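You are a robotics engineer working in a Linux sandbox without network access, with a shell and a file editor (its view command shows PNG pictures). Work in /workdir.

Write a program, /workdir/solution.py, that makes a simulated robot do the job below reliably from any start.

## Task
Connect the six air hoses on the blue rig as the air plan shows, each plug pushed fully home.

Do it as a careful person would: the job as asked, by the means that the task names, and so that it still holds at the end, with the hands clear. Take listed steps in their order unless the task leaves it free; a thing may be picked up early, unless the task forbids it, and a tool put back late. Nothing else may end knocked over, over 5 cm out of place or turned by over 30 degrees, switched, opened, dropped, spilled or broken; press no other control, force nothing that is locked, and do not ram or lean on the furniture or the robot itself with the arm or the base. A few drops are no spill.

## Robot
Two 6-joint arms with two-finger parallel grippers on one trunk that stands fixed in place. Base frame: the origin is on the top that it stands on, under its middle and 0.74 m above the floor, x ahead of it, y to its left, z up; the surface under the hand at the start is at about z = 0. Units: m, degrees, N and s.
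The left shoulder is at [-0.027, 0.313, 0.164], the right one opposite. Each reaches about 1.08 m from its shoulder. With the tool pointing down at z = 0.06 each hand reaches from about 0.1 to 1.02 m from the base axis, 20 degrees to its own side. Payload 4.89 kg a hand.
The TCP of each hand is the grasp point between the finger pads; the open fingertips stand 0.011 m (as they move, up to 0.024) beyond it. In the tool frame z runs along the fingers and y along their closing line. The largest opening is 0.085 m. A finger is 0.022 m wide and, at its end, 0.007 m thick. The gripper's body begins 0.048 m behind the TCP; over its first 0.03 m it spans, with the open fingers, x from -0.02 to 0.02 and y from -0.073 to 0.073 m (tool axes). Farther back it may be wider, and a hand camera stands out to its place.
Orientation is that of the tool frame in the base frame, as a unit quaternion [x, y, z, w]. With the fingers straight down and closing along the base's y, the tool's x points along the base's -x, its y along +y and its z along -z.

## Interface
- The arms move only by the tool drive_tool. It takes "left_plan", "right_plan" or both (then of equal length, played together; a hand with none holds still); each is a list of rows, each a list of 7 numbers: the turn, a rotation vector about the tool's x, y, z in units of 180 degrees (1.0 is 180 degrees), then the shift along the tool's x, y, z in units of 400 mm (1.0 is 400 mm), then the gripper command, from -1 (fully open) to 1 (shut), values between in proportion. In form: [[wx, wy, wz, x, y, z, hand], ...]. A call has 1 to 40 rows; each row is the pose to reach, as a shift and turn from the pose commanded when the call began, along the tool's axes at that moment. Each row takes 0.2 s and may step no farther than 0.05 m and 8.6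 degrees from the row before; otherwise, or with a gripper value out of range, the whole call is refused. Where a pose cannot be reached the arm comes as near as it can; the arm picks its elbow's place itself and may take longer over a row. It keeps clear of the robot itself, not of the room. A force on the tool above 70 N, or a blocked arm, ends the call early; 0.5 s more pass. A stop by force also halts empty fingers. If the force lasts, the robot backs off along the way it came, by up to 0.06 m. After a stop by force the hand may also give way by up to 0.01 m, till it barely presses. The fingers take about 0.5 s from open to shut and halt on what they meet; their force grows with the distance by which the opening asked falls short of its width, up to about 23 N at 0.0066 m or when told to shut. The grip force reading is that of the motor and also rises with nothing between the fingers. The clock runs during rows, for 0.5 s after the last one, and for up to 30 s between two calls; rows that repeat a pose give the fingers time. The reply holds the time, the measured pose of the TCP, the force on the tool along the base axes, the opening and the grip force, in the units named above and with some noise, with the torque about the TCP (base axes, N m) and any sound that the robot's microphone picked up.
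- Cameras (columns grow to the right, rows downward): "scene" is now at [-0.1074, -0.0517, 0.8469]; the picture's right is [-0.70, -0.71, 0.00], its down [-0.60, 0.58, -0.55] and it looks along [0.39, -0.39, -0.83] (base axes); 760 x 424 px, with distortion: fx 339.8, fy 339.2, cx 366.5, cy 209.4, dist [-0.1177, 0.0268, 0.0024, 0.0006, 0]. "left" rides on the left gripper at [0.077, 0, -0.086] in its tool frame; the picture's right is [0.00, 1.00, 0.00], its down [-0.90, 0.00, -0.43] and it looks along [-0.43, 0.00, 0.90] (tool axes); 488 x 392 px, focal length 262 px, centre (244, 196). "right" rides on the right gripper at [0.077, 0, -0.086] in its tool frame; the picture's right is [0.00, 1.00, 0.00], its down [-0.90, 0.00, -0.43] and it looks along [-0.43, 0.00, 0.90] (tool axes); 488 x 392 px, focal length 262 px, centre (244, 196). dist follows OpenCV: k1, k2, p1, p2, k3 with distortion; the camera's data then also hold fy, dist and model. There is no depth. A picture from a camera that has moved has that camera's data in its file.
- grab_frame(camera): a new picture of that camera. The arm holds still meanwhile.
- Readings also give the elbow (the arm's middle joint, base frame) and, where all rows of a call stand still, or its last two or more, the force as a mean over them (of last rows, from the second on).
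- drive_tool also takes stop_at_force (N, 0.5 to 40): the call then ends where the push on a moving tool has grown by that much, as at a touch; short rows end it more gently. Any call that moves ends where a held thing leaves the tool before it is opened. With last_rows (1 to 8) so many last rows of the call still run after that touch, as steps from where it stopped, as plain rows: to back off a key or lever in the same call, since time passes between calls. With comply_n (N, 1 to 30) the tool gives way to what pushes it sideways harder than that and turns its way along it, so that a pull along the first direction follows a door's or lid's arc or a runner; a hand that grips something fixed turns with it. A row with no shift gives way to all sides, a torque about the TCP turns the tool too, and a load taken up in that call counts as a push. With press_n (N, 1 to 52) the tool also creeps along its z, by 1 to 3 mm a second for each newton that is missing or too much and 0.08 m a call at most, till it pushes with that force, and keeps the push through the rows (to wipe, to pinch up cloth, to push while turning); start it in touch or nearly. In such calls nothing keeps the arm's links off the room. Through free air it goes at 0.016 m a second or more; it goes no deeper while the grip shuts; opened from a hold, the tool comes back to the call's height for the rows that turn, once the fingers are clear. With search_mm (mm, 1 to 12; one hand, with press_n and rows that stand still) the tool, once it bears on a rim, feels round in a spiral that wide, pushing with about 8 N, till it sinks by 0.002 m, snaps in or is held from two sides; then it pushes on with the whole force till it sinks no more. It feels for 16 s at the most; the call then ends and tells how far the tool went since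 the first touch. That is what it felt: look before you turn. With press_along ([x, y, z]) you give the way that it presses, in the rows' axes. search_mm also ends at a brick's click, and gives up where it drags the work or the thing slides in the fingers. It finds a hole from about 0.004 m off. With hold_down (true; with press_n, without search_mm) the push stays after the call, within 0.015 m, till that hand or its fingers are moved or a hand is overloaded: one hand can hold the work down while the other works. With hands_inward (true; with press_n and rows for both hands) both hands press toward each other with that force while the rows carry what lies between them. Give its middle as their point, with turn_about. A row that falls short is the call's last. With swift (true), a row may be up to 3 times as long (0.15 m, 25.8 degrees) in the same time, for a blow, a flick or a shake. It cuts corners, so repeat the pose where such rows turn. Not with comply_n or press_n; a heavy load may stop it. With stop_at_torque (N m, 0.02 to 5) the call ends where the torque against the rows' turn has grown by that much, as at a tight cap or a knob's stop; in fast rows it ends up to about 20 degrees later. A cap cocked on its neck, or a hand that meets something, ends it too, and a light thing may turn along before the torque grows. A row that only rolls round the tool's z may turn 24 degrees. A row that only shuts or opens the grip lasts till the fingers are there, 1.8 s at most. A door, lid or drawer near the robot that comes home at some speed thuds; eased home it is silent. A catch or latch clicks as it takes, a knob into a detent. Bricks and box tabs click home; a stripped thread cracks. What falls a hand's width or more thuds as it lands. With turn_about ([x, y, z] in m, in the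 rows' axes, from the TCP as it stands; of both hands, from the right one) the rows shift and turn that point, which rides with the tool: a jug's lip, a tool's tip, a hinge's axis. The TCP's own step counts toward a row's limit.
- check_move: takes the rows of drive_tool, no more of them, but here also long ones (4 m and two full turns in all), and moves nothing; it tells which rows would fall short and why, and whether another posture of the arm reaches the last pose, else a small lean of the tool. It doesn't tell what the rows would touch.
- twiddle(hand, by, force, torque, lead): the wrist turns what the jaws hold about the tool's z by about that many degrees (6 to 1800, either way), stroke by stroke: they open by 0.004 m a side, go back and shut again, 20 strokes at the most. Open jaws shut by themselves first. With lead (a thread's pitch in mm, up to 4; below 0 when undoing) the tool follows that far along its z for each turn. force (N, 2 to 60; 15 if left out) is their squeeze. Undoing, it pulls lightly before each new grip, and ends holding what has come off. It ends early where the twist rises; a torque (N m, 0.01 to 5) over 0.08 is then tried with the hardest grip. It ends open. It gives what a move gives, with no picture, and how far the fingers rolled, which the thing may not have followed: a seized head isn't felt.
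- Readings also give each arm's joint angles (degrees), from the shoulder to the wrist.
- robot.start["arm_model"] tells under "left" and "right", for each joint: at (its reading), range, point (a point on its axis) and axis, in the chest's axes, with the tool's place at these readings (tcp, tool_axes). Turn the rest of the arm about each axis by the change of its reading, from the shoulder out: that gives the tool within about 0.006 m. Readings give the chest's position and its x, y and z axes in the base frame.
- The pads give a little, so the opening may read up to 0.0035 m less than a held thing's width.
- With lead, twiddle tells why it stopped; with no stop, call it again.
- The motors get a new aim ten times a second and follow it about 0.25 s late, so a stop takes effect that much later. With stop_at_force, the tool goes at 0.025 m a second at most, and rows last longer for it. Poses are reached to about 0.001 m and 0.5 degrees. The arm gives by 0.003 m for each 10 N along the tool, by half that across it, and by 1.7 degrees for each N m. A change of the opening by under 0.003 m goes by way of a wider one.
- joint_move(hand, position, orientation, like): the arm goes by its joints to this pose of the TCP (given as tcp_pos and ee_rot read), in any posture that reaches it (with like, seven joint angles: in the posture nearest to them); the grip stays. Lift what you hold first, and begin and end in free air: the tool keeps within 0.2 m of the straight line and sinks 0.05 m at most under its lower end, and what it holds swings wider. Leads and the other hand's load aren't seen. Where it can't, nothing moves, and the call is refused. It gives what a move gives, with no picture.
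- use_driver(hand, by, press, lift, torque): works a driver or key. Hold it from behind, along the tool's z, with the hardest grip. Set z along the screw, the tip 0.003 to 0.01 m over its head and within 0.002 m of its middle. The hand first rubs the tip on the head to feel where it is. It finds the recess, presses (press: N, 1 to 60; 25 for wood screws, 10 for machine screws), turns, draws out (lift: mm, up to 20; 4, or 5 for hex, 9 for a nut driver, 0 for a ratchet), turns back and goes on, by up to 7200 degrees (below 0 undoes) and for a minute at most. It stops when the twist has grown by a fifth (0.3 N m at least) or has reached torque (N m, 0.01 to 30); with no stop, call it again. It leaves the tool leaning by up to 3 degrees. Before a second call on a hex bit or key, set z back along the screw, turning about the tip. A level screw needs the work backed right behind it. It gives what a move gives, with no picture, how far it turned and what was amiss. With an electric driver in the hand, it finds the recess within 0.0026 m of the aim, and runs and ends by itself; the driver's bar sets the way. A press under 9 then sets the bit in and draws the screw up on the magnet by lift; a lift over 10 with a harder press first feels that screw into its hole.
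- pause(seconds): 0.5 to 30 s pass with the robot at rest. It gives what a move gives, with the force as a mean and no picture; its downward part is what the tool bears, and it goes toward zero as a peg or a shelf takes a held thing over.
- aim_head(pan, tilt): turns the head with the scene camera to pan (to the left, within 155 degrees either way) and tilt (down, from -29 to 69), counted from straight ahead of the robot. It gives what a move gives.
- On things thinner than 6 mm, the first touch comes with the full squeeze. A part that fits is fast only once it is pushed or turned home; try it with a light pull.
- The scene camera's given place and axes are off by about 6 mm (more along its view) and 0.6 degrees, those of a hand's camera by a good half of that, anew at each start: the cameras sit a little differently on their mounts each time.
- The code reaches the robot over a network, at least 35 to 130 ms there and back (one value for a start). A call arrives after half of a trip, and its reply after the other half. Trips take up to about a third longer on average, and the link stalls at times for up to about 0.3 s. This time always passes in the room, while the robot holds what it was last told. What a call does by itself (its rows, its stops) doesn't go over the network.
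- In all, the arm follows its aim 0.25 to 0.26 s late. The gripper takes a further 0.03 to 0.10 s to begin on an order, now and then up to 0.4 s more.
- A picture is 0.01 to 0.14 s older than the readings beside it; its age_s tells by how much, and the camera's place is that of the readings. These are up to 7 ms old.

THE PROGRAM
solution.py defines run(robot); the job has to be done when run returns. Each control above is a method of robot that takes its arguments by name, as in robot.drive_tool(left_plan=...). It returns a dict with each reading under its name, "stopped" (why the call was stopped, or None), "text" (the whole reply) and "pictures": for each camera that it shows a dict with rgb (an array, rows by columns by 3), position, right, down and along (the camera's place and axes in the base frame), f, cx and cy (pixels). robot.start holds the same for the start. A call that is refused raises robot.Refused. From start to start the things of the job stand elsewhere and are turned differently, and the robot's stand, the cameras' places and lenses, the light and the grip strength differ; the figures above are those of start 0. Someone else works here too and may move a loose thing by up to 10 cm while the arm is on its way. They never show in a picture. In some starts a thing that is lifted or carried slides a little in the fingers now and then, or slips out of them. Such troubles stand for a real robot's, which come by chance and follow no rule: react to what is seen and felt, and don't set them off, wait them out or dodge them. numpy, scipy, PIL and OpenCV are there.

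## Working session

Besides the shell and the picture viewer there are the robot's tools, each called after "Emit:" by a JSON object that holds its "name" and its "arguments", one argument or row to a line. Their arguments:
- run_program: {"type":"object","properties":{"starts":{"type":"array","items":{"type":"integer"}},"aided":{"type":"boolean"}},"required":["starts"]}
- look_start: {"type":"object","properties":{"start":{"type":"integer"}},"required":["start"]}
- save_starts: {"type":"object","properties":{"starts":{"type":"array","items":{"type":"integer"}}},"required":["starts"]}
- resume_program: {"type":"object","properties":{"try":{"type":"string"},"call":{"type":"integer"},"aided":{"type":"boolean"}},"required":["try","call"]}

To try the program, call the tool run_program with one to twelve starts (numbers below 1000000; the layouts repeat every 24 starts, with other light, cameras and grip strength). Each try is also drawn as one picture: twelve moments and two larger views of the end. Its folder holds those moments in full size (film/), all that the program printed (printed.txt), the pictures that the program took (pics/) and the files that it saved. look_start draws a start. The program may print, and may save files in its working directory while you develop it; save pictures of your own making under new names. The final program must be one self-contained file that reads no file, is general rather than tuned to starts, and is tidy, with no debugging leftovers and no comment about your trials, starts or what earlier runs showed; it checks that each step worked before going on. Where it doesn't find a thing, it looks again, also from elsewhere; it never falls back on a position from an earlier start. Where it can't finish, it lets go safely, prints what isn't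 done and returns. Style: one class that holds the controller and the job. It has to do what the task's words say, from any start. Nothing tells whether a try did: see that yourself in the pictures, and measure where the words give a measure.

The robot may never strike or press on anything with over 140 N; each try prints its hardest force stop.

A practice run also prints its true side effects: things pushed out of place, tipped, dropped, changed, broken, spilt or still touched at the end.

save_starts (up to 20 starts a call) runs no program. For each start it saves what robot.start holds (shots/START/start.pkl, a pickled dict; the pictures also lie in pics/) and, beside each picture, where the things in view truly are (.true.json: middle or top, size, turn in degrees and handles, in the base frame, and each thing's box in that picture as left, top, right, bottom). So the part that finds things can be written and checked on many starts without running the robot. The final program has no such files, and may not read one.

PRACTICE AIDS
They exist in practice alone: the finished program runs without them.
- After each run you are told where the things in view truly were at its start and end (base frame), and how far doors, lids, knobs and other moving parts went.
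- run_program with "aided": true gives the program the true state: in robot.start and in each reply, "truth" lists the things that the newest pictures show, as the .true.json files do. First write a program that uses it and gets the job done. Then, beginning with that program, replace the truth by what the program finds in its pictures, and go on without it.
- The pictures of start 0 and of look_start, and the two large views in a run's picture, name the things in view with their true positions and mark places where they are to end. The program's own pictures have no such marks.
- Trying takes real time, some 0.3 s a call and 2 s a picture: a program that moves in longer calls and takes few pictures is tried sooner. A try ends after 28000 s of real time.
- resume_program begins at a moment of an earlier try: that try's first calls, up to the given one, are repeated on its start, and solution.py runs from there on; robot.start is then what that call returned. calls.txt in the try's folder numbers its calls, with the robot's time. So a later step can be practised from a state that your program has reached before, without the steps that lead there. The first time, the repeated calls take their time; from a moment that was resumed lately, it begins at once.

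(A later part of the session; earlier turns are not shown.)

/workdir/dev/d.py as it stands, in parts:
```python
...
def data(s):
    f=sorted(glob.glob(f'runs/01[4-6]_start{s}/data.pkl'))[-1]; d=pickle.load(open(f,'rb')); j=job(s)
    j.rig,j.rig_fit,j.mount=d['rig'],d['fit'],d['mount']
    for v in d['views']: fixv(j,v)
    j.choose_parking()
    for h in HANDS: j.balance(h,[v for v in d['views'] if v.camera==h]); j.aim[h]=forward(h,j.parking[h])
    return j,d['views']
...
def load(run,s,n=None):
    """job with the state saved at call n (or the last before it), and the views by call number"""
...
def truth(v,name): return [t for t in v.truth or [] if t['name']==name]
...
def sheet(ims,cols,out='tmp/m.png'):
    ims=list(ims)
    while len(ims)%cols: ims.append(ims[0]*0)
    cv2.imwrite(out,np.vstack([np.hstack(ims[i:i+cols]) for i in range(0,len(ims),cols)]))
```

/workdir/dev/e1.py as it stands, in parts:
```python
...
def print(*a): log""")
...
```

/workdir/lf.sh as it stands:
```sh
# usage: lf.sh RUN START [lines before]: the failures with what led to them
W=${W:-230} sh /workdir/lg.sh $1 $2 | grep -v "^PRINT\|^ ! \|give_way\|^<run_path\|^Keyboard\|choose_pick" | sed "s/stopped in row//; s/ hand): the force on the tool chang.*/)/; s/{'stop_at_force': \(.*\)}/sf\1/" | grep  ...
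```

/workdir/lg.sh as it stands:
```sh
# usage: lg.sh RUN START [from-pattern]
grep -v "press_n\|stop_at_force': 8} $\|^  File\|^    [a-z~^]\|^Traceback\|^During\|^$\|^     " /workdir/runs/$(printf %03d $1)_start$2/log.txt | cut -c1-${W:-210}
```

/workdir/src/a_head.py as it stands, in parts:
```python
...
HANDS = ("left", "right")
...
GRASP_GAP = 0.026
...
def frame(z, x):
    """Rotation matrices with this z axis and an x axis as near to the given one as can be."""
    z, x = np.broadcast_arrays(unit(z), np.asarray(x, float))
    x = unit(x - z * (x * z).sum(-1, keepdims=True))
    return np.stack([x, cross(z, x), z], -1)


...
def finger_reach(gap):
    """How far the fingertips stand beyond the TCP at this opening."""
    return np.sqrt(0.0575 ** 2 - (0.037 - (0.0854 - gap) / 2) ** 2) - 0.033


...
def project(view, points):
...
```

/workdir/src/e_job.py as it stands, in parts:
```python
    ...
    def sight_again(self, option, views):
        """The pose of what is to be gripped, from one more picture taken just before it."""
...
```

```bash
cd /workdir; for s in 13 0 21; do echo ===== $s; sh lf.sh 34 $s 5 | cut -c1-200 | head -42; done
```

```text
===== 13
   #8 right rows 15 t 21 F [0.2, 0.9, -0.1] gap 0.0852  ['right hand out of reach, approached as far as the arm can']
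SHORT ["right hand out of reach, approached as far as the arm can: row 14 (row 14: the arm would meet the robot's body; short by 0.005 m and 1.0 degrees)"]
--
== orange #54 t 151
  carry #56 c1.10 (0 of 16)  r [ 0.185 -0.289  0.508] [-0.87 -0.27  0.41] twist 0 (0 s)
  find_plugs #62 orange:  (1 s)
  find_plugs #65 orange:  (1 s)
  sight_plug #65 None truth [[0.188, -0.288, 0.506, -66.0, 114], [0.19, -0.329, 0.472, -75.0, 89]] (3 s)
 !!  the offered orange plug was not seen
== orange #65 t 202
  carry #67 c1.11 (0 of 16)  r [0.231 0.171 0.396] [-0.92 -0.38  0.02] twist 0 (0 s)
   #71 left rows 12 t 258 F [-0.3, 0.2, 0.0] gap 0.0261  ['left hand out of reach, approached as far as the arm can']
SHORT ["left hand out of reach, approached as far as the arm can: row 11 (row 11: the arm would meet the robot's body; short by 0.028 m and 3.0 degrees)"]
   left [ 84. -32. 150. 133. 156.  76.] [ 0.212  0.22   0.086  0.113  0.421  0.365  0.277  0.053  0.039 -0.003  0.945]
   #72 left rows 3 t 259 F [0.0, 0.0, 0.1] gap 0.0261  ['left hand out of reach, approached as far as the arm can']
SHORT ["left hand out of reach, approached as far as the arm can: row 1 (row 1: the arm would meet the robot's body; short by 0.016 m and 1.0 degrees)"]
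   left [ 84. -32. 150. 132. 156.  76.] [ 0.213  0.22   0.085  0.113  0.421  0.364  0.277  0.055  0.039 -0.002  0.945]
   #73 left rows 3 t 260 F [1.0, 0.1, 0.1] gap 0.0261  ['left hand out of reach, approached as far as the arm can']
SHORT ["left hand out of reach, approached as far as the arm can: row 1 (row 1: the arm would meet the robot's body; short by 0.015 m and 2.0 degrees)"]
   left [ 84. -32. 150. 133. 156.  76.] [ 0.213  0.221  0.086  0.113  0.421  0.365  0.277  0.054  0.039 -0.002  0.945]
   #74 left rows 3 t 260 F [-0.5, -0.4, 1.0] gap 0.0261  ['left hand out of reach, approached as far as the arm can']
SHORT ["left hand out of reach, approached as far as the arm can: row 1 (row 1: the arm would meet the robot's body; short by 0.016 m and 2.0 degrees)"]
   left [ 84. -32. 150. 133. 156.  76.] [ 0.213  0.221  0.086  0.113  0.421  0.365  0.277  0.054  0.039 -0.002  0.945]
  find_plugs #76 orange:  (2 s)
  find_plugs #80 orange:  (1 s)
  sight_plug #80 None truth [[0.236, 0.172, 0.391, -70.0, 91], [0.249, 0.155, 0.329, -45.0, 69]] (11 s)
 !!  the offered orange plug was not seen
== orange #80 t 278
  carry #82 c1.09 (0 of 16)  r [ 0.234 -0.311  0.51 ] [-0.96  0.2   0.21] twist 0 (0 s)
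  find_plugs #86 orange:  (1 s)
  find_plugs #89 orange:  (1 s)
  sight_plug #89 None truth [[0.24, -0.311, 0.506, -92.0, 102], [0.233, -0.356, 0.473, -102.0, 67]] (3 s)
 !!  the offered orange plug was not seen
== orange #89 t 330
  carry #91 c1.22 (0 of 16)  r [0.234 0.179 0.59 ] [-0.12  0.93  0.34] twist 0 (0 s)
  find_plugs #95 orange:  (1 s)
  find_plugs #100 orange:  (1 s)
  sight_plug #100 None truth [[0.242, 0.18, 0.586, -172.0, 109], [0.205, 0.183, 0.539, -175.0, 79]] (4 s)
 !!  the offered orange plug was not seen
== orange #100 t 400
  carry #102 c0.99 (0 of 16)  r [0.214 0.229 0.412] [-0.38  0.92  0.08] twist 0 (0 s)
   #106 left rows 26 t 459 F [0.4, -0.8, -0.2] gap 0.0261  ['left hand out of reach, approached as far as the arm can']
===== 0
   #297 left rows 13 t 1041 F [-1.4, 1.8, 1.9] gap 0.0279 sf8 [' 5 (left)
   #299 left rows 13 t 1045 F [-1.2, 2.2, 3.0] gap 0.0284 sf8 [' 5 (left)
  find_plugs #304 blue:  (2 s)
  find_plugs #307 blue:  (2 s)
  sight_plug #307 None truth [[0.174, -0.17, 0.157, -167.0, 45], [0.307, -0.274, 0.4, -90.0, 116]] (6 s)
 !!  the offered blue plug was not seen
--
  carry #309 c1.47 (0 of 16)  r [ 0.147 -0.184  0.439] [-0.98 -0.01  0.19] twist 0 (0 s)
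   #310 left rows 22 t 1107 F [11.7, 25.9, 29.6] gap 0.0275  
  find_plugs #315 blue:  (2 s)
  find_plugs #318 blue:  (2 s)
  sight_plug #318 None truth [[0.089, -0.051, 0.166, -160.0, 37], [0.153, -0.194, 0.435, -83.0, 122]] (5 s)
 !!  the offered blue plug was not seen
== blue #318 t 1130
  carry #320 c1.54 (0 of 16)  r [ 0.22  -0.12   0.465] [-0.79  0.5   0.35] twist 0 (0 s)
  find_plugs #325 blue:  (2 s)
  find_plugs #329 blue:  (2 s)
  sight_plug #329 None truth [[0.451, -0.143, 0.438, 165.0, 137], [0.221, -0.131, 0.462, -120.0, 131]] (6 s)
 !!  the offered blue plug was not seen
== blue #329 t 1190
  carry #331 c1.55 (0 of 16)  r [ 0.201 -0.144  0.429] [-0.94 -0.19  0.28] twist 0 (0 s)
  find_plugs #338 blue:  (2 s)
  find_plugs #341 blue:  (3 s)
  sight_plug #341 None truth [[0.279, 0.006, 0.11, 132.0, 17], [0.207, -0.153, 0.422, -83.0, 110]] (8 s)
 !!  the offered blue plug was not seen
== blue #341 t 1252
  carry #343 c1.48 (0 of 16)  r [ 0.258 -0.22   0.487] [-0.92  0.38 -0.04] twist 0 (0 s)
  find_plugs #347 blue:  (2 s)
  find_plugs #350 blue:  (2 s)
  sight_plug #350 None truth [[0.246, -0.166, 0.165, 113.0, 24], [0.259, -0.228, 0.487, -97.0, 111]] (6 s)
 !!  the offered blue plug was not seen
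===== 21
  find_plugs #73 orange: [ 0.4299 -0.3683  0.2404] [ 0.5  -0.03 -0.87] 0.95 | [ 0.4417 -0.3567  0.2563] [ 0.07 -0.31 -0.95] 0.61 | [ 0.4057 -0.3608  0.2173] [ 0.44 -0.05 -0.9 ] 0.49 (2 s)
  sight_plug #73 [71, 73] truth [[0.342, -0.424, 0.055, -12.0, 0], [0.43, -0.369, 0.241, -33.0, 29]] (2 s)
  take #78 r sleeve lean40 f-1 c1.03 from255 gap 0.0143 (0 s)
== orange #81 t 255
  carry #83 c0.55 (0 of 17) ('5',) r [ 0.423 -0.426  0.171] [ 0.  0. -1.] twist -2 (0 s)
NOSNAP 5 r sleeve lean40 f-1 c1.03 UNREADY from255 model shoulder [0.0008 0.0004 0.0065] along [ 0. -0. -1.] az [-0.46 -0.89  0.  ] T [0.16, -0.07, 0.02] ['the right tool went since the first touch: [
--
== inspect #211
CHECK [] views [213, 215, 217, 219] ['orange 0.009/0.009', 'yellow 0.010/0.002', 'red 0.013/0.016']
== green #219 t 765
  find_plugs #224 green: [0.3817 0.0426 0.007 ] [-0.8 -0.6  0. ] 0.99 | [0.3541 0.079  0.007 ] [-0.8 -0.6  0. ] 0.98 (1 s)
  sight_lying #224 under [] truth [[0.354, 0.08, 0.007, -53.0, 90], [0.382, 0.043, 0.007, -53.0, 90]] (14 s)
 !!  the green hose was missed
--
  sight_plug #246 [244, 246] truth [[0.29, 0.323, 0.412, -108.0, 98], [0.347, 0.256, 0.175, -26.0, 26]] (4 s)
  take #251 r stem lean-0 f+1 c0.28 from250 gap 0.006 (0 s)
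== green #251 t 900
   #252 left rows 40 t 916 F [4.8, -0.6, -1.8] gap 0.0141  
   #253 left rows 17 t 918 F [-0.3, -0.4, 0.2] gap 0.0141  [' 5 (right hand): the held thing left the tool;']
 !!  the green hose slipped from the right hand
== green #256 t 927
  carry #259 c0.43 (0 of 16)  l [0.433 0.34  0.513] [0.56 0.82 0.12] twist 0 (0 s)
  find_plugs #265 green:  (2 s)
  find_plugs #268 green:  (2 s)
  sight_plug #268 None truth [[0.435, 0.34, 0.513, 145.0, 97], [0.342, 0.245, 0.406, -159.0, 17]] (5 s)
 !!  the offered green plug was not seen
--
  carry #286 c0.35 (0 of 16)  r [0.41  0.213 0.456] [0.84 0.22 0.49] twist 0 (0 s)
  find_plugs #290 green: [0.3204 0.1528 0.2403] [ 0.11 -0.2  -0.97] 0.66 (3 s)
  find_plugs #292 green: [0.3221 0.1589 0.2392] [ 0.19  0.17 -0.97] 0.78 (2 s)
  sight_plug #292 [288, 290, 292] truth [[0.321, 0.159, 0.24, 15.0, 16], [0.413, 0.211, 0.463, -68.0, 100]] (6 s)
   #293 left rows 33 t 1102 F [0.9, 0.7, 0.0] gap 0.0257  ['left hand out of reach, approached as far as the arm can']
SHORT ["left hand out of reach, approached as far as the arm can: row 28 (row 28: the arm would meet the robot's body; short by 0.019 m and 8.0 degrees)"]
--
  push_home #303 3 True [': [-0.0012, 0.0011, -0.0285]'] (0 s)
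== green #306 t 1149
  carry #309 c0.82 (0 of 16)  r [ 0.467 -0.42   0.276] [-0.4  -0.92 -0.05] twist -18 (0 s)
  find_plugs #314 green: [ 0.4582 -0.4249  0.2816] [-0.09 -0.96 -0.26] 0.90 | [ 0.4589 -0.4314  0.2632] [-0.12 -0.95  0.3 ] 0.61 (1 s)
  sight_plug #314 [311, 314] truth [[0.423, -0.338, 0.071, -61.0, 0], [0.459, -0.424, 0.281, 180.0, 72]] (2 s)
 !!  no way to take the offered green plug
== green #314 t 1180
  carry #317 c0.97 (0 of 16)  r [ 0.524 -0.498  0.235] [ 0.09 -0.99 -0.12] twist 10 (1 s)
```

```bash
cd /workdir; W=200 sh lg.sh 34 13 | sed -n '/== orange/,/take #/p' | head -8; python3 - <<'EOF'
import pickle,cv2,numpy as np
from types import SimpleNamespace
ims=[]
for s,ns in ((13,(51,58,62)),(12,(115,122,124)),(21,(246,262,265))):
    d=pickle.load(open('/workdir/runs/034_start%d/data.pkl'%s,'rb')); V={v.n:v for v in d['views']}
    row=[]
    for n in ns:
        n=min(V,key=lambda k:abs(k-n)); im=V[n].rgb[...,::-1].copy(); cv2.putText(im,'s%d %d %s'%(s,n,V[n].camera),(5,18),0,0.6,(0,255,255),2); row.append(im)
    ims.append(np.hstack(row))
cv2.imwrite('/workdir/tmp/m.png',np.vstack(ims))
EOF
```

```text
== orange #45 t 103
  choose_pick #45 orange r sleeve lean25 f+1 c1.83 from31 fitter right (11 s)
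  find_plugs #49 orange: [ 0.0504 -0.1416  0.007 ] [-0.86 -0.52 -0.  ] 0.89 | [ 0.0733 -0.1803  0.007 ] [-0.86 -0.51  0.  ] 0.88 | [ 0.1221 -0.1524  0.007 ] [ 0.87  0.49 -0.  ] 0.32 (2 s)
  sight_lying #49 under [] truth [[0.05, -0.141, 0.007, -59.0, 90], [0.073, -0.18, 0.007, -59.0, 90]] (14 s)
  choose_pick #49 orange r sleeve lean25 f+1 c2.36 from31 fitter right (1 s)
  take #54 r sleeve lean26 f+1 c2.36 from31 gap 0.0141 (0 s)
== orange #54 t 151
  carry #56 c1.10 (0 of 16)  r [ 0.185 -0.289  0.508] [-0.87 -0.27  0.41] twist 0 (0 s)
```

View /workdir/tmp/m.png

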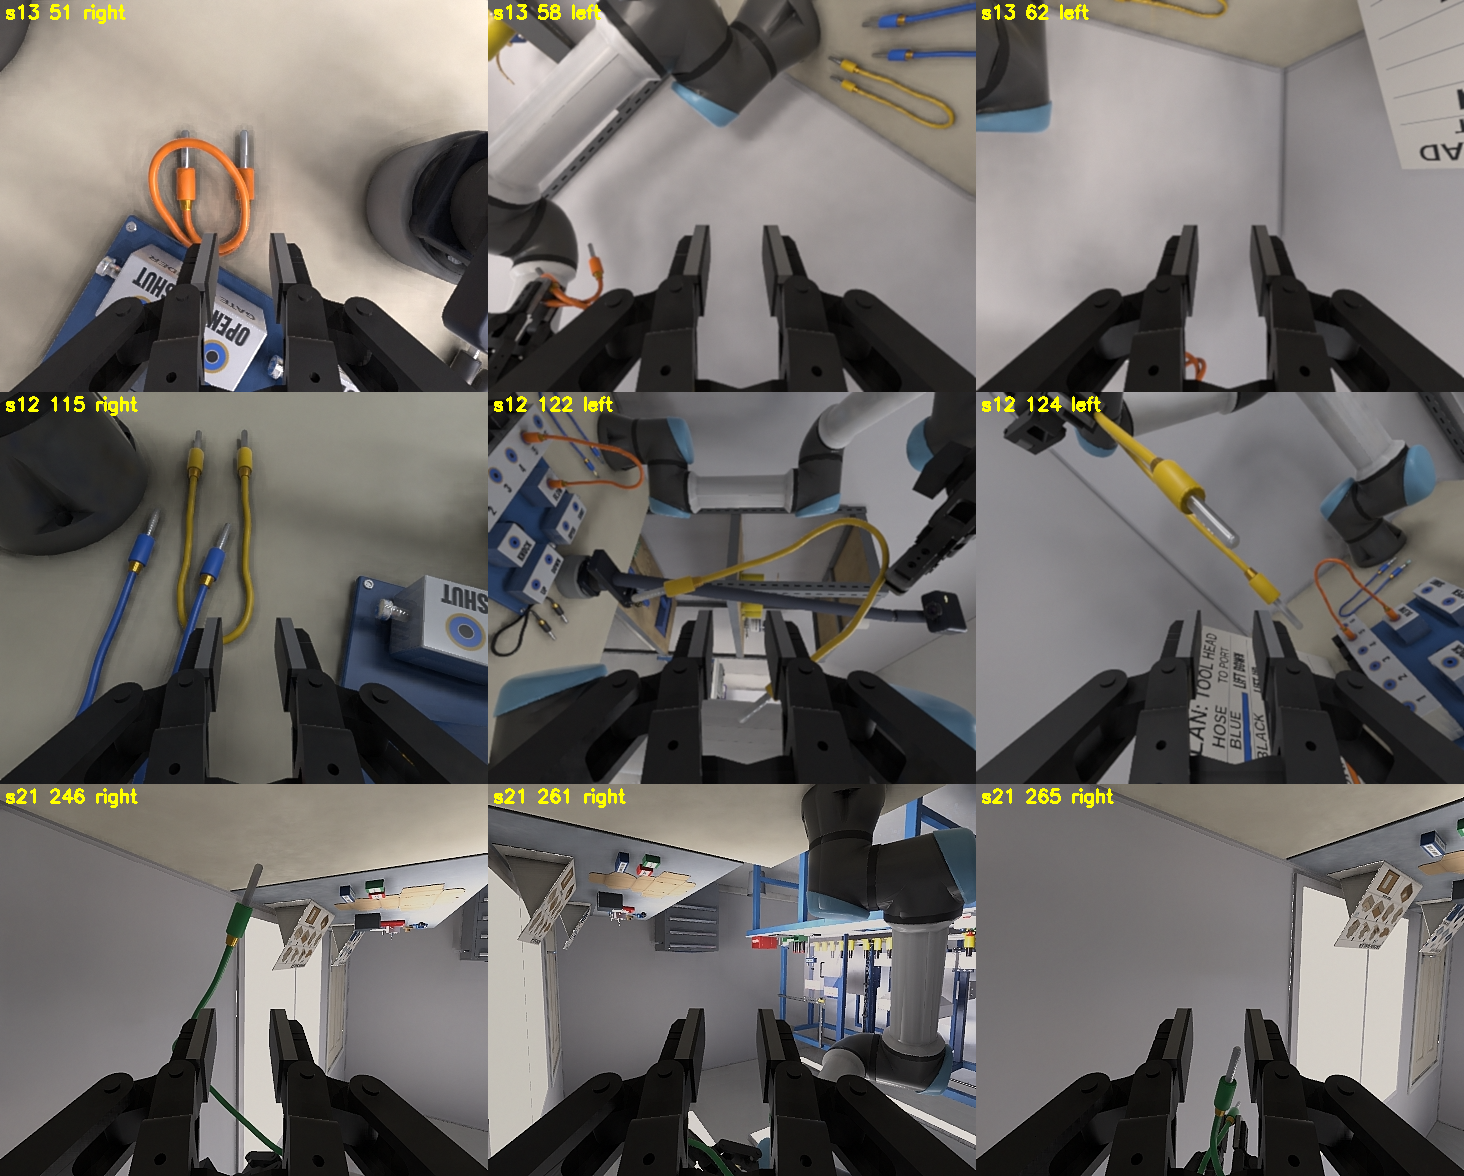

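```bash
cd /workdir; cat > dev/sh2.py <<'EOF'
import pickle,cv2,numpy as np,sys
from types import SimpleNamespace
run=int(sys.argv[1]); ims=[]; D={}
for a in sys.argv[2:]:
    s,ns=a.split(':'); s=int(s)
    d=pickle.load(open('/workdir/runs/%03d_start%d/data.pkl'%(run,s),'rb')); V={v.n:v for v in d['views']}
    for n in map(int,ns.split(',')):
        n=max(k for k in V if k<=n); im=V[n].rgb[...,::-1].copy(); cv2.putText(im,'s%d %d %s'%(s,n,V[n].camera),(5,18),0,0.6,(0,255,255),2); ims.append(im)
while len(ims)%3: ims.append(ims[0]*0)
cv2.imwrite('/workdir/tmp/m.png',np.vstack([np.hstack(ims[i:i+3]) for i in range(0,len(ims),3)]))
EOF
python3 dev/sh2.py 34 8:117,119,121 14:391,393,395 12:179,181,184; for a in "14 290" "2 164" "2 241" "21 224" "14 317" "8 315"; do set -- $a; grep -A3 "choose_pick #$2 \|sight_plug #$2 " runs/034_start$1/log.txt | cut -c1-150 | tail -4 | head -3; awk -v n=$2 '$1>n && $1<=n+8' runs/034_start$1/calls.txt | tr '\n' ';'; echo; done
```

```text
  choose_pick #290 blue r sleeve lean40 f+1 c0.44 from1 fitter right (0 s)
 ! take failed: the blue hose was missed
 !!  the blue hose was missed
291 1102.0 s drive_tool;292 1102.1 s grab_frame;293 1104.7 s drive_tool;294 1106.9 s drive_tool;295 1107.9 s drive_tool;296 1109.5 s drive_tool;297 1115.6 s drive_tool;298 1132.9 s drive_tool;
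  choose_pick #164 red l stem lean-25 f+1 c0.48 from155 fitter right (0 s)
 ! take failed: the red hose was missed
 !!  the red hose was missed
165 586.1 s drive_tool;166 586.2 s grab_frame;167 588.9 s drive_tool;168 591.0 s drive_tool;169 592.5 s drive_tool;170 594.1 s drive_tool;171 600.1 s drive_tool;172 608.7 s drive_tool;
  choose_pick #241 green l sleeve lean40 f+1 c0.42 from4 fitter left (0 s)
 ! take failed: the green hose was missed
 !!  the green hose was missed
242 869.8 s drive_tool;243 869.8 s grab_frame;244 872.4 s drive_tool;245 874.8 s drive_tool;246 876.3 s drive_tool;247 877.9 s drive_tool;248 883.9 s drive_tool;249 897.4 s drive_tool;
  choose_pick #224 green l sleeve lean48 f+1 c0.03 from37 fitter left (0 s)
 ! take failed: the green hose was missed
 !!  the green hose was missed
225 803.2 s drive_tool;226 803.3 s grab_frame;227 805.8 s drive_tool;228 807.9 s drive_tool;229 809.4 s drive_tool;230 811.0 s drive_tool;231 817.0 s drive_tool;232 829.9 s drive_tool;
  sight_plug #317 [311, 317] truth [[0.494, 0.049, 0.473, 156.0, 110], [0.39, 0.016, 0.217, -111.0, 28]] (4 s)
 ! take failed: the blue hose was missed
 !!  the blue hose was missed
318 1228.8 s drive_tool;319 1228.9 s grab_frame;320 1231.6 s drive_tool;321 1233.8 s drive_tool;322 1235.3 s drive_tool;323 1236.9 s drive_tool;324 1243.0 s drive_tool;325 1246.2 s drive_tool;
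  sight_plug #315 [313, 315] truth [[0.325, 0.259, 0.536, -43.0, 134], [0.308, 0.229, 0.223, 164.0, 36]] (2 s)
 ! take failed: the green hose was missed
 !!  the green hose was missed
316 1321.6 s drive_tool;317 1339.4 s drive_tool;318 1339.5 s grab_frame;319 1342.2 s drive_tool;320 1344.6 s drive_tool;321 1345.8 s drive_tool;322 1346.9 s drive_tool;323 1348.5 s drive_tool;
```

View /workdir/tmp/m.png

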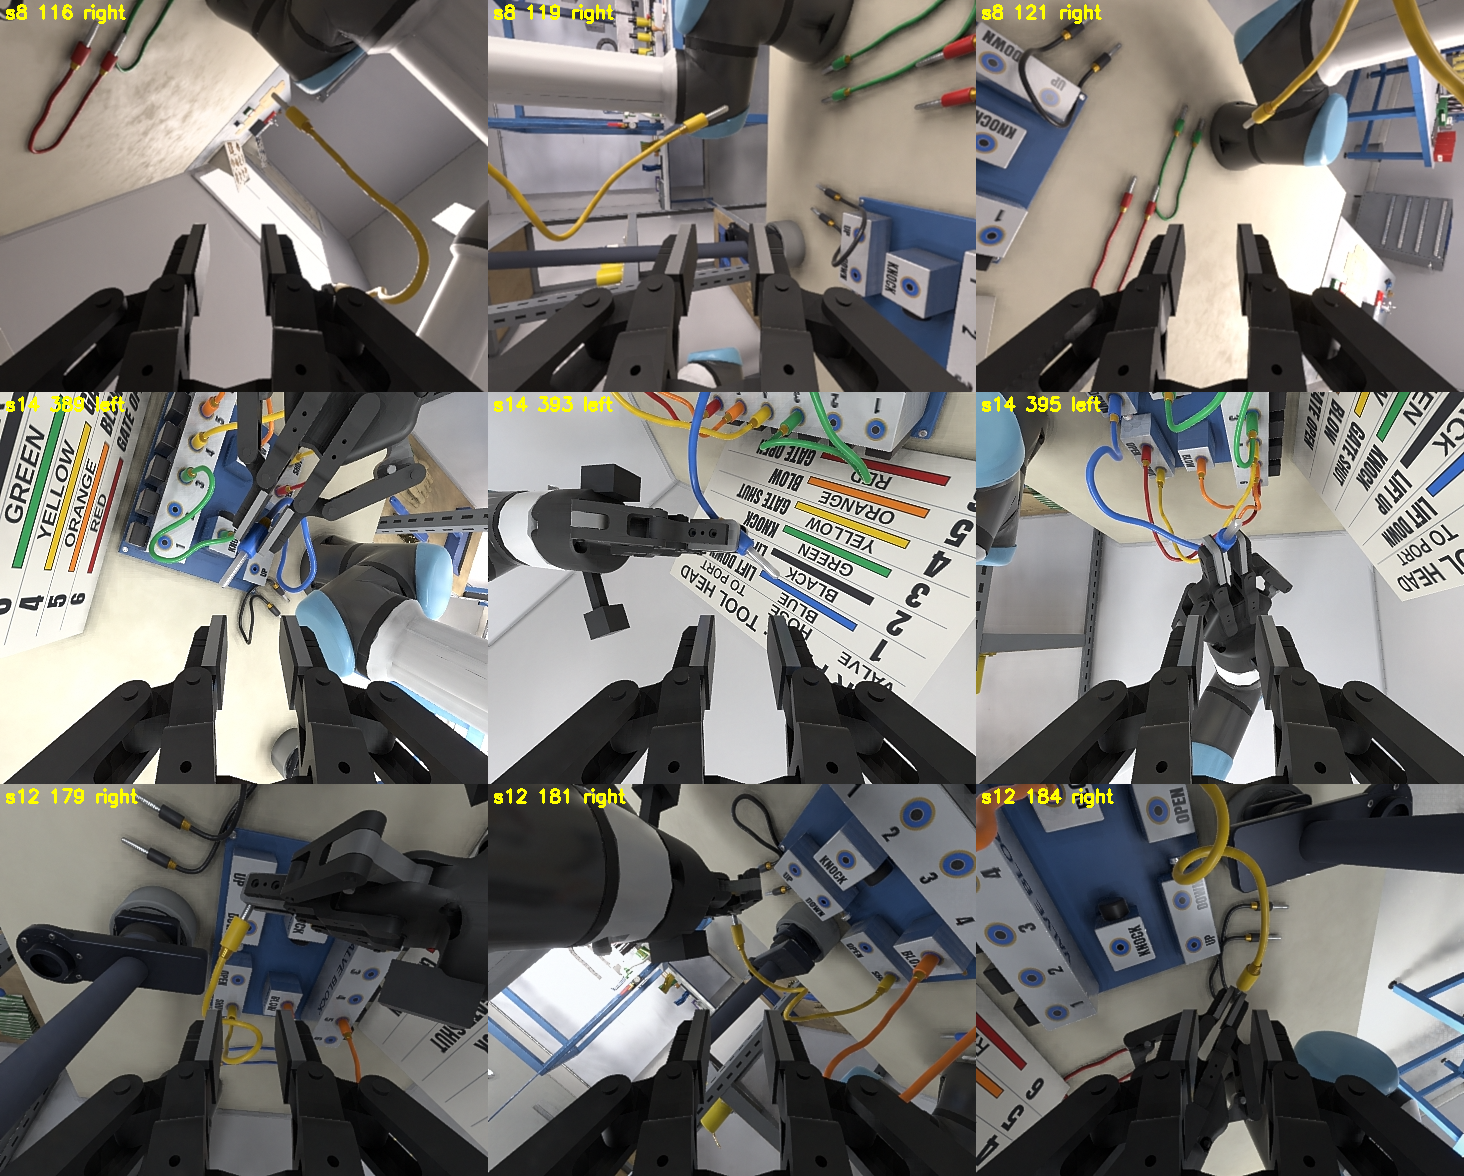

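```bash
cd /workdir; for a in "14 290" "2 164" "2 241" "21 224" ; do set -- $a; grep -A3 "choose_pick #$2 " runs/034_start$1/log.txt | cut -c1-190 | tail -3;  done; python3 - <<'EOF'
exec(open('dev/d.py').read())
for s,n in ((14,297),(2,171),(2,248),(21,231),(14,324),(8,324)):
    j,V=load(34,s,n); o=j.missed[-1]; v=V[max(k for k in V if k<n)]
    rot=o.frame@o.axes; goal=o.plug.shoulder+o.frame@o.at
    print(s,n,o.hand,o.part,'goal',goal,'tipz %.4f'%(goal[2]+finger_reach(GRASP_GAP)*rot[2,2]),'pic',v.n,'cam',v.given[0], 'q',np.degrees(o.q).round(), 'shoulder',o.plug.shoulder, o.plug.along)
    views=[V[k] for k in sorted(V) if k<v.n][-2:]
    j.look=lambda h:v
    print('    again',j.sight_again(o,views),[t['centre'] for t in truth(v,o.plug.colour+' hose plug')])
EOF
```

```text
 ! take failed: the blue hose was missed
 !!  the blue hose was missed
PRINT the blue hose was missed; trying again
 ! take failed: the red hose was missed
 !!  the red hose was missed
PRINT the red hose was missed; trying again
 ! take failed: the green hose was missed
 !!  the green hose was missed
PRINT the green hose was missed; trying again
 ! take failed: the green hose was missed
 !!  the green hose was missed
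PRINT the green hose was missed; trying again
14 297 right sleeve goal [ 0.2455 -0.777   0.0268] tipz 0.0084 pic 292 cam [ 0.2922 -0.7783  0.1986] q [-62.  20. 123. 122. 125. -56.] shoulder [ 0.2173 -0.7774  0.007 ] [-0.9999 -0.0129 -0.    ]
    again (array([ 0.2173, -0.7775,  0.007 ]), array([-1.    , -0.0081, -0.    ])) [[0.217, -0.731, 0.007], [0.218, -0.777, 0.007]]
2 171 left stem goal [ 0.2968 -0.2492  0.0278] tipz 0.0060 pic 166 cam [ 0.1747 -0.1917  0.1385] q [ 65.  38.  98. 156. 106.  38.] shoulder [ 0.3225 -0.261   0.007 ] [-0.9095  0.4157  0.    ]
    again (array([ 0.3225, -0.2611,  0.007 ]), array([-0.9109,  0.4125, -0.    ])) []
2 248 left sleeve goal [ 0.2853 -0.1832  0.0268] tipz 0.0084 pic 243 cam [ 0.3266 -0.1824  0.1998] q [46. 41. 83. 97. 60. 43.] shoulder [ 0.2572 -0.1852  0.007 ] [-0.9976 -0.0688  0.    ]
    again (array([ 0.2572, -0.1852,  0.007 ]), array([-0.9979, -0.0643,  0.    ])) [[0.255, -0.14, 0.007], [0.259, -0.186, 0.007]]
21 231 left sleeve goal [0.4054 0.0602 0.0256] tipz 0.0095 pic 226 cam [0.4562 0.1023 0.1904] q [ 13.  27. 112. 103.  55.  38.] shoulder [0.3817 0.0426 0.007 ] [-0.8015 -0.598   0.    ]
    again (array([0.3817, 0.0426, 0.007 ]), array([-0.8005, -0.5994,  0.    ])) [[0.354, 0.08, 0.007], [0.382, 0.043, 0.007]]
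14 324 left stem goal [0.3738 0.0246 0.207 ] tipz 0.1944 pic 319 cam [0.1981 0.0558 0.2326] q [ 56.  11. 132. 184. 136.  10.] shoulder [0.39   0.0163 0.2155] [-0.1502  0.4537 -0.8784]
    again (array([0.3901, 0.0163, 0.2155]), array([-0.1473,  0.4516, -0.88  ])) [[0.494, 0.049, 0.473], [0.39, 0.016, 0.217]]
8 324 left sleeve goal [0.2948 0.2388 0.2496] tipz 0.2305 pic 318 cam [0.1612 0.1817 0.3534] q [ 18. -52. 148. 133.  98.  69.] shoulder [0.308  0.2287 0.2222] [ 0.1231 -0.5834 -0.8028]
    again (array([0.3095, 0.2302, 0.2232]), array([ 0.08  , -0.5764, -0.8133])) [[0.324, 0.259, 0.536], [0.316, 0.233, 0.222]]
```

```bash
cd /workdir; python3 - <<'EOF'
exec(open('dev/d.py').read())
for s in (14,2):
  for f in sorted(glob.glob('runs/034_start%d/state*.pkl'%s))[::2]:
    d=pickle.load(open(f,'rb')); t=''
    for h in HANDS:
        p=np.array(d['state'][h+'_tcp_pos']); r=Rotation.from_quat(d['state'][h+'_ee_rot']).as_matrix(); a=d['aim'][h]
        t+='  %s %.1f mm %.2f deg'%(h[0],1000*np.linalg.norm(p-a[0]),np.degrees(Rotation.from_matrix(r.T@a[1]).magnitude()))
    print(s,f[-8:-4],t)
print(d['state']['right_ee_rot'])
EOF
```

```text
14 0039   l 1.9 mm 0.20 deg  r 1.2 mm 0.25 deg
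14 0065   l 1.7 mm 0.21 deg  r 1.3 mm 0.28 deg
14 0085   l 2.6 mm 0.15 deg  r 1.4 mm 0.10 deg
14 0100   l 4.2 mm 0.28 deg  r 1.7 mm 0.28 deg
14 0122   l 3.2 mm 0.32 deg  r 1.8 mm 0.18 deg
14 0144   l 1.5 mm 0.14 deg  r 0.6 mm 0.26 deg
14 0159   l 2.7 mm 0.26 deg  r 2.9 mm 0.34 deg
14 0181   l 3.6 mm 0.34 deg  r 2.4 mm 0.13 deg
14 0203   l 2.1 mm 0.00 deg  r 1.7 mm 0.16 deg
14 0219   l 3.8 mm 0.47 deg  r 1.0 mm 0.25 deg
14 0242   l 4.0 mm 0.44 deg  r 2.9 mm 0.37 deg
14 0267   l 2.0 mm 0.27 deg  r 1.5 mm 0.00 deg
14 0285   l 3.3 mm 0.93 deg  r 2.2 mm 0.36 deg
14 0306   l 8.3 mm 0.82 deg  r 1.7 mm 0.10 deg
14 0339   l 1.7 mm 0.34 deg  r 2.9 mm 0.14 deg
14 0351   l 1.5 mm 0.41 deg  r 3.5 mm 0.20 deg
14 0385   l 3.3 mm 0.20 deg  r 0.5 mm 0.11 deg
2 0044   l 2.2 mm 0.11 deg  r 1.5 mm 0.38 deg
2 0065   l 0.5 mm 0.23 deg  r 1.3 mm 0.08 deg
2 0086   l 1.8 mm 0.00 deg  r 2.4 mm 0.18 deg
2 0102   l 3.0 mm 0.34 deg  r 0.9 mm 0.35 deg
2 0122   l 3.3 mm 0.40 deg  r 4.1 mm 0.26 deg
2 0143   l 2.6 mm 0.00 deg  r 0.8 mm 0.27 deg
2 0159   l 4.6 mm 0.26 deg  r 1.8 mm 0.23 deg
2 0181   l 3.8 mm 0.36 deg  r 0.6 mm 0.18 deg
2 0204   l 3.6 mm 0.13 deg  r 1.2 mm 0.10 deg
2 0228   l 5.0 mm 0.38 deg  r 1.0 mm 0.00 deg
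2 0248   l 2.7 mm 0.00 deg  r 1.9 mm 0.43 deg
2 0271   l 1.3 mm 0.56 deg  r 2.6 mm 0.22 deg
2 0288   l 3.9 mm 0.52 deg  r 1.9 mm 0.28 deg
[0.763, 0.284, 0.256, 0.521]
```

```bash
cd /workdir; W=190 sh lg.sh 34 12 | sed -n '/== red #/,$p' | grep -v find_plugs | head -24;  W=190 sh lg.sh 34 0 | sed -n '/== blue #/,$p' | grep -v "find_plugs" | head -24; grep -h -A1 SHORT runs/034_start*/log.txt | grep -v "SHORT\|^--" | cut -c1-160 | uniq | head -20; python3 dev/sh2.py 34 12:222,233,237 0:287,302,304
```

```text
== red #215 t 778
  choose_pick #215 red l stem lean20 f-1 c3.36 from5 fitter right (7 s)
  sight_lying #220 under [] truth [] (9 s)
  choose_pick #220 red l stem lean20 f-1 c3.26 from3 fitter right (0 s)
  take #225 l stem lean20 f-1 c3.26 from3 gap 0.0064 (0 s)
== red #225 t 811
   #228 left rows 23 t 835 F [-0.8, 0.6, 0.7] gap 0.0002  ['stopped in row 6 (left hand): the held thing left the tool; ']
 ! carry failed: the red hose slipped from the left hand
 !!  the red hose slipped from the left hand
PRINT the red hose slipped from the left hand; trying again
== red #231 t 844
 ! sight_lying failed: the red hose was not found
 !!  the red hose was not found
PRINT the red hose was not found; trying again
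== red #254 t 888
 ! sight_lying failed: the red hose was not found
 !!  the red hose was not found
<run_path>.Failed: the red hose was not found
KeyboardInterrupt
done 1169 s {'5': 'orange', 'BLOW': 'orange', 'GATE SHUT': 'yellow', '4': 'yellow'}
== blue #279 t 952
  choose_pick #279 blue r sleeve lean25 f+1 c3.19 from1 fitter right (7 s)
  sight_lying #284 under [] truth [[0.264, -0.824, 0.007, -81.0, 90], [0.284, -0.905, 0.007, -65.0, 90]] (10 s)
  choose_pick #284 blue r sleeve lean40 f-1 c0.82 from25 fitter right (1 s)
   #290 right rows 2 t 997 F [0.21, 0.31, 3.75] gap 0.0142  
  take #290 r sleeve lean40 f-1 c0.82 from25 gap 0.0142 (1 s)
== blue #290 t 997
  carry #292 c1.44 (0 of 16)  r [ 0.305 -0.266  0.399] [-0.98  0.2   0.02] twist 0 (1 s)
   #293 left rows 18 t 1031 F [-0.6, 2.3, 3.1] gap 0.026  
   #295 left rows 3 t 1037 F [-1.7, 2.8, 1.4] gap 0.0285 {'stop_at_force': 10} ['stopped in row 3 (left hand): the force on the tool changed ']
  give_way #296 left side [-0.92  0.39  0.  ] tool [-0.06 -1.    0.  ] (0 s)
   #297 left rows 13 t 1041 F [-1.4, 1.8, 1.9] gap 0.0279 {'stop_at_force': 8} ['stopped in row 5 (left hand): the force on the tool changed ']
  give_way #298 left side [-0.82 -0.17  0.55] tool [-0.77 -0.64  0.  ] (0 s)
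   #299 left rows 13 t 1045 F [-1.2, 2.2, 3.0] gap 0.0284 {'stop_at_force': 8} ['stopped in row 5 (left hand): the force on the tool changed ']
  give_way #300 left side [-0.87 -0.08  0.48] tool [-0.68 -0.73  0.  ] (0 s)
  sight_plug #307 None truth [[0.174, -0.17, 0.157, -167.0, 45], [0.307, -0.274, 0.4, -90.0, 116]] (6 s)
 !!  the offered blue plug was not seen
PRINT the offered blue plug was not seen; trying again
== blue #307 t 1071
  carry #309 c1.47 (0 of 16)  r [ 0.147 -0.184  0.439] [-0.98 -0.01  0.19] twist 0 (0 s)
   #310 left rows 22 t 1107 F [11.7, 25.9, 29.6] gap 0.0275  
  sight_plug #318 None truth [[0.089, -0.051, 0.166, -160.0, 37], [0.153, -0.194, 0.435, -83.0, 122]] (5 s)
 !!  the offered blue plug was not seen
PRINT the offered blue plug was not seen; trying again
   right [  64.   -6.  149.   98.  147. -135.] [ 0.054  0.068  0.023  0.242  0.011  0.129  0.151  0.062  0.047 -0.002  0.089]
   right [  93.   -4.  155.  181.  148. -123.] [ 0.156  0.123  0.04   0.231  0.06   0.084  0.29   0.021  0.042 -0.018  0.945]
   left [ 84. -32. 150. 133. 156.  76.] [ 0.212  0.22   0.086  0.113  0.421  0.365  0.277  0.053  0.039 -0.003  0.945]
   left [ 84. -32. 150. 132. 156.  76.] [ 0.213  0.22   0.085  0.113  0.421  0.364  0.277  0.055  0.039 -0.002  0.945]
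   left [ 84. -32. 150. 133. 156.  76.] [ 0.213  0.221  0.086  0.113  0.421  0.365  0.277  0.054  0.039 -0.002  0.945]
   left [ 72. -30. 111.  94. 103.  12.] [0.353 0.317 0.047 0.085 0.451 0.343 0.347 0.222 0.105 0.017 0.945]
   left [ 73. -29. 111.  94. 103.  12.] [0.353 0.316 0.046 0.084 0.451 0.343 0.348 0.222 0.104 0.016 0.945]
   left [ 73. -29. 111.  94. 103.  12.] [0.353 0.316 0.046 0.084 0.451 0.343 0.348 0.222 0.104 0.01  0.945]
   left [ 73. -29. 111.  94. 103.  12.] [ 0.353  0.316  0.046  0.084  0.451  0.343  0.348  0.222  0.104 -0.     0.945]
   left [ 73. -28. 109.  92. 106.  -8.] [ 0.367  0.328  0.053  0.088  0.45   0.34   0.348  0.227  0.077 -0.006  0.945]
   left [ 65. -28. 100.  85. 103.  11.] [0.426 0.383 0.095 0.084 0.432 0.373 0.344 0.242 0.099 0.015 0.945]
   left [ 65. -28. 100.  85. 103.  11.] [0.426 0.383 0.095 0.084 0.432 0.374 0.344 0.242 0.099 0.015 0.945]
   left [ 65. -28. 100.  85. 103.  11.] [0.426 0.383 0.095 0.084 0.432 0.374 0.344 0.242 0.099 0.011 0.945]
   left [ 73. -28. 107.  89. 115.  30.] [0.384 0.343 0.054 0.081 0.45  0.341 0.348 0.23  0.089 0.022 0.945]
   left [ 76. -32. 112.  94. 118.  52.] [0.384 0.343 0.06  0.087 0.464 0.347 0.349 0.22  0.087 0.016 0.945]
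   left [ 76. -32. 112.  94. 119.  53.] [0.383 0.342 0.059 0.087 0.464 0.347 0.349 0.22  0.087 0.015 0.945]
   left [ 76. -32. 112.  94. 119.  53.] [0.383 0.342 0.059 0.086 0.464 0.347 0.349 0.22  0.087 0.015 0.945]
   left [ 76. -32. 112.  94. 118.  52.] [ 0.382  0.341  0.06   0.086  0.464  0.348  0.349  0.219  0.087 -0.004  0.945]
   left [ 87. -30. 120. 100. 119. -30.] [ 0.308  0.278  0.032  0.088  0.493  0.319  0.353  0.195  0.045 -0.007  0.945]
   left [ 90. -29. 119.  95. 121. -29.] [ 0.314  0.289  0.032  0.1    0.503  0.313  0.354  0.201  0.039 -0.002  0.945]
```

View /workdir/tmp/m.png

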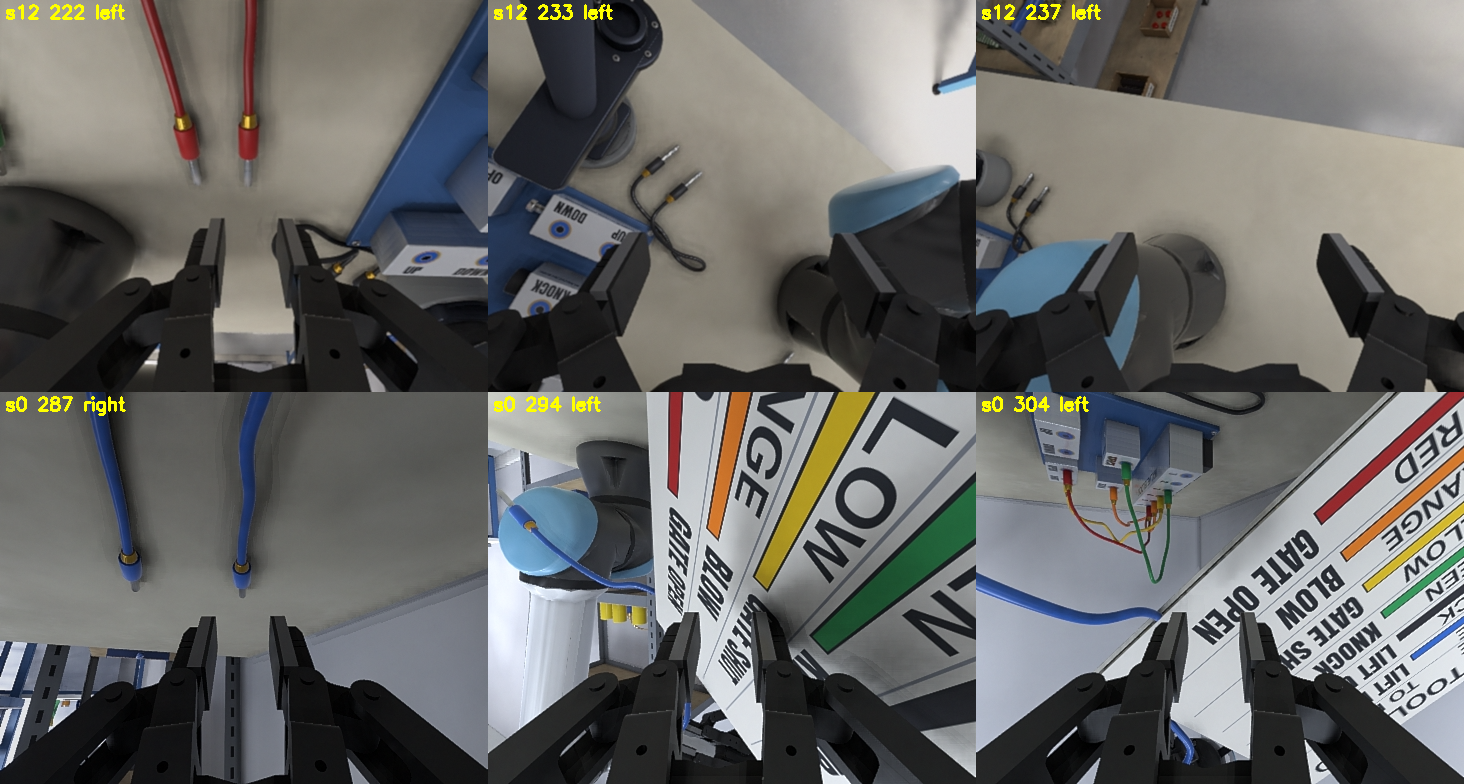

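```bash
cd /workdir; python3 - <<'EOF'
exec(open('dev/d.py').read())
for s in (0,2,6,8,12,13,14,21):
    j,V=load(34,s,10**4); last=None; out=[]
    for n in sorted(V):
        for t in truth(V[n],'air plan'):
            c=(tuple(t['centre']),t['yaw'])
            if c!=last: out.append((n,(np.array(c[0])-j.rig).round(3).tolist(),c[1])); last=c
    print(s,j.rig.round(3),out[:5])
EOF
python3 dev/sh2.py 34 0:277,279,282,284,287,294; ls runs/034_start0/film
```

```text
0 [ 0.355 -0.561  0.   ] []
2 [ 0.354 -0.559  0.   ] []
6 [ 0.354 -0.36   0.   ] [(3, [0.227, 0.075, 0.133], -88.0)]
8 [ 0.305 -0.01   0.   ] []
12 [ 0.205 -0.009  0.   ] [(7, [0.243, 0.068, 0.133], -89.0)]
13 [ 0.254 -0.06   0.   ] []
14 [ 0.354 -0.46   0.   ] []
21 [ 0.355 -0.361  0.   ] [(272, [0.244, 0.079, 0.133], -91.0)]
00_0s.png
01_42s.png
02_71s.png
03_152s.png
04_205s.png
05_308s.png
06_385s.png
07_544s.png
08_697s.png
09_973s.png
10_1164s.png
11_1304s.png
```

View /workdir/tmp/m.png

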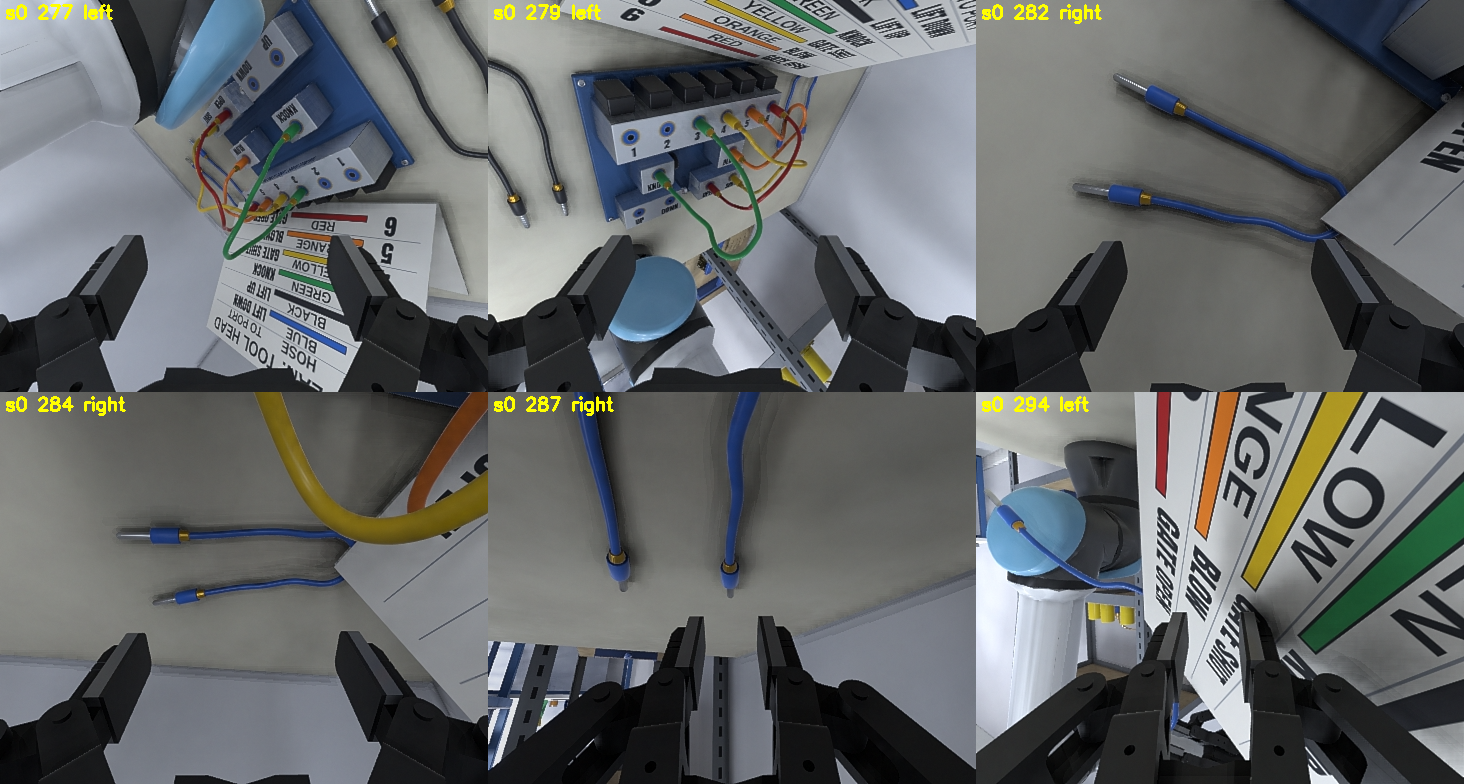

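```bash
cd /workdir; W=170 sh lg.sh 34 0 | sed -n '/== orange #/,/== red #/p' | grep "take #\|sight_lying\|F \[\|choose" | head -14; python3 - <<'EOF'
exec(open('dev/d.py').read())
j,V=load(34,0,10**4)
p=j.rig+[0.1,-0.29,0]
ims=[]
for n in sorted(V):
    v=V[n]; u=project(v,p)
    if 60<u[0]<430 and 40<u[1]<260 and (p-v.pos)@v.rot[2]>0 and n<283 and np.linalg.norm(p-v.pos)<0.6:
        im=v.rgb[...,::-1].copy(); cv2.putText(im,'%d'%n,(5,18),0,0.6,(0,255,255),2)
        for q in ([0.128,-0.33,0],[0.128,-0.2,0],[0.2,-0.33,0]): cv2.circle(im,tuple(project(v,j.rig+q).astype(int).tolist()),4,(255,0,255),-1)
        ims.append((n,im))
print([n for n,_ in ims])
k=np.linspace(0,len(ims)-1,6).round().astype(int)
sheet([ims[i][1] for i in k],3)
EOF
```

```text
  choose_pick #43 orange r sleeve lean40 f+1 c0.04 from333 fitter right (5 s)
  sight_lying #47 under ['blue'] truth [[0.309, -0.76, 0.007, -110.0, 90], [0.296, -0.788, 0.007, -117.0, 86]] (9 s)
  choose_pick #47 orange r sleeve lean40 f+1 c0.04 from334 fitter right (0 s)
  take #52 r sleeve lean40 f+1 c0.04 from334 gap 0.0135 (0 s)
  take #64 l stem lean20 f+1 c0.49 from130 gap 0.0059 (0 s)
  take #81 r sleeve lean40 f+1 c0.99 from221 gap 0.0142 (0 s)
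  choose_pick #99 yellow r sleeve lean30 f-1 c0.10 from34 fitter right (6 s)
  sight_lying #103 under [] truth [[0.147, -0.834, 0.007, -56.0, 90], [0.171, -0.87, 0.007, -57.0, 90]] (9 s)
  choose_pick #103 yellow r sleeve lean48 f+1 c0.06 from32 fitter right (0 s)
  take #109 r sleeve lean48 f+1 c0.06 from32 gap 0.0139 (0 s)
  take #121 l stem lean-25 f+1 c0.47 from86 gap 0.0061 (0 s)
  take #139 r sleeve lean62 f+1 c0.31 from269 gap 0.0139 (1 s)
[7, 9, 16, 33, 45, 47, 76, 103, 133, 275, 279, 282]
```

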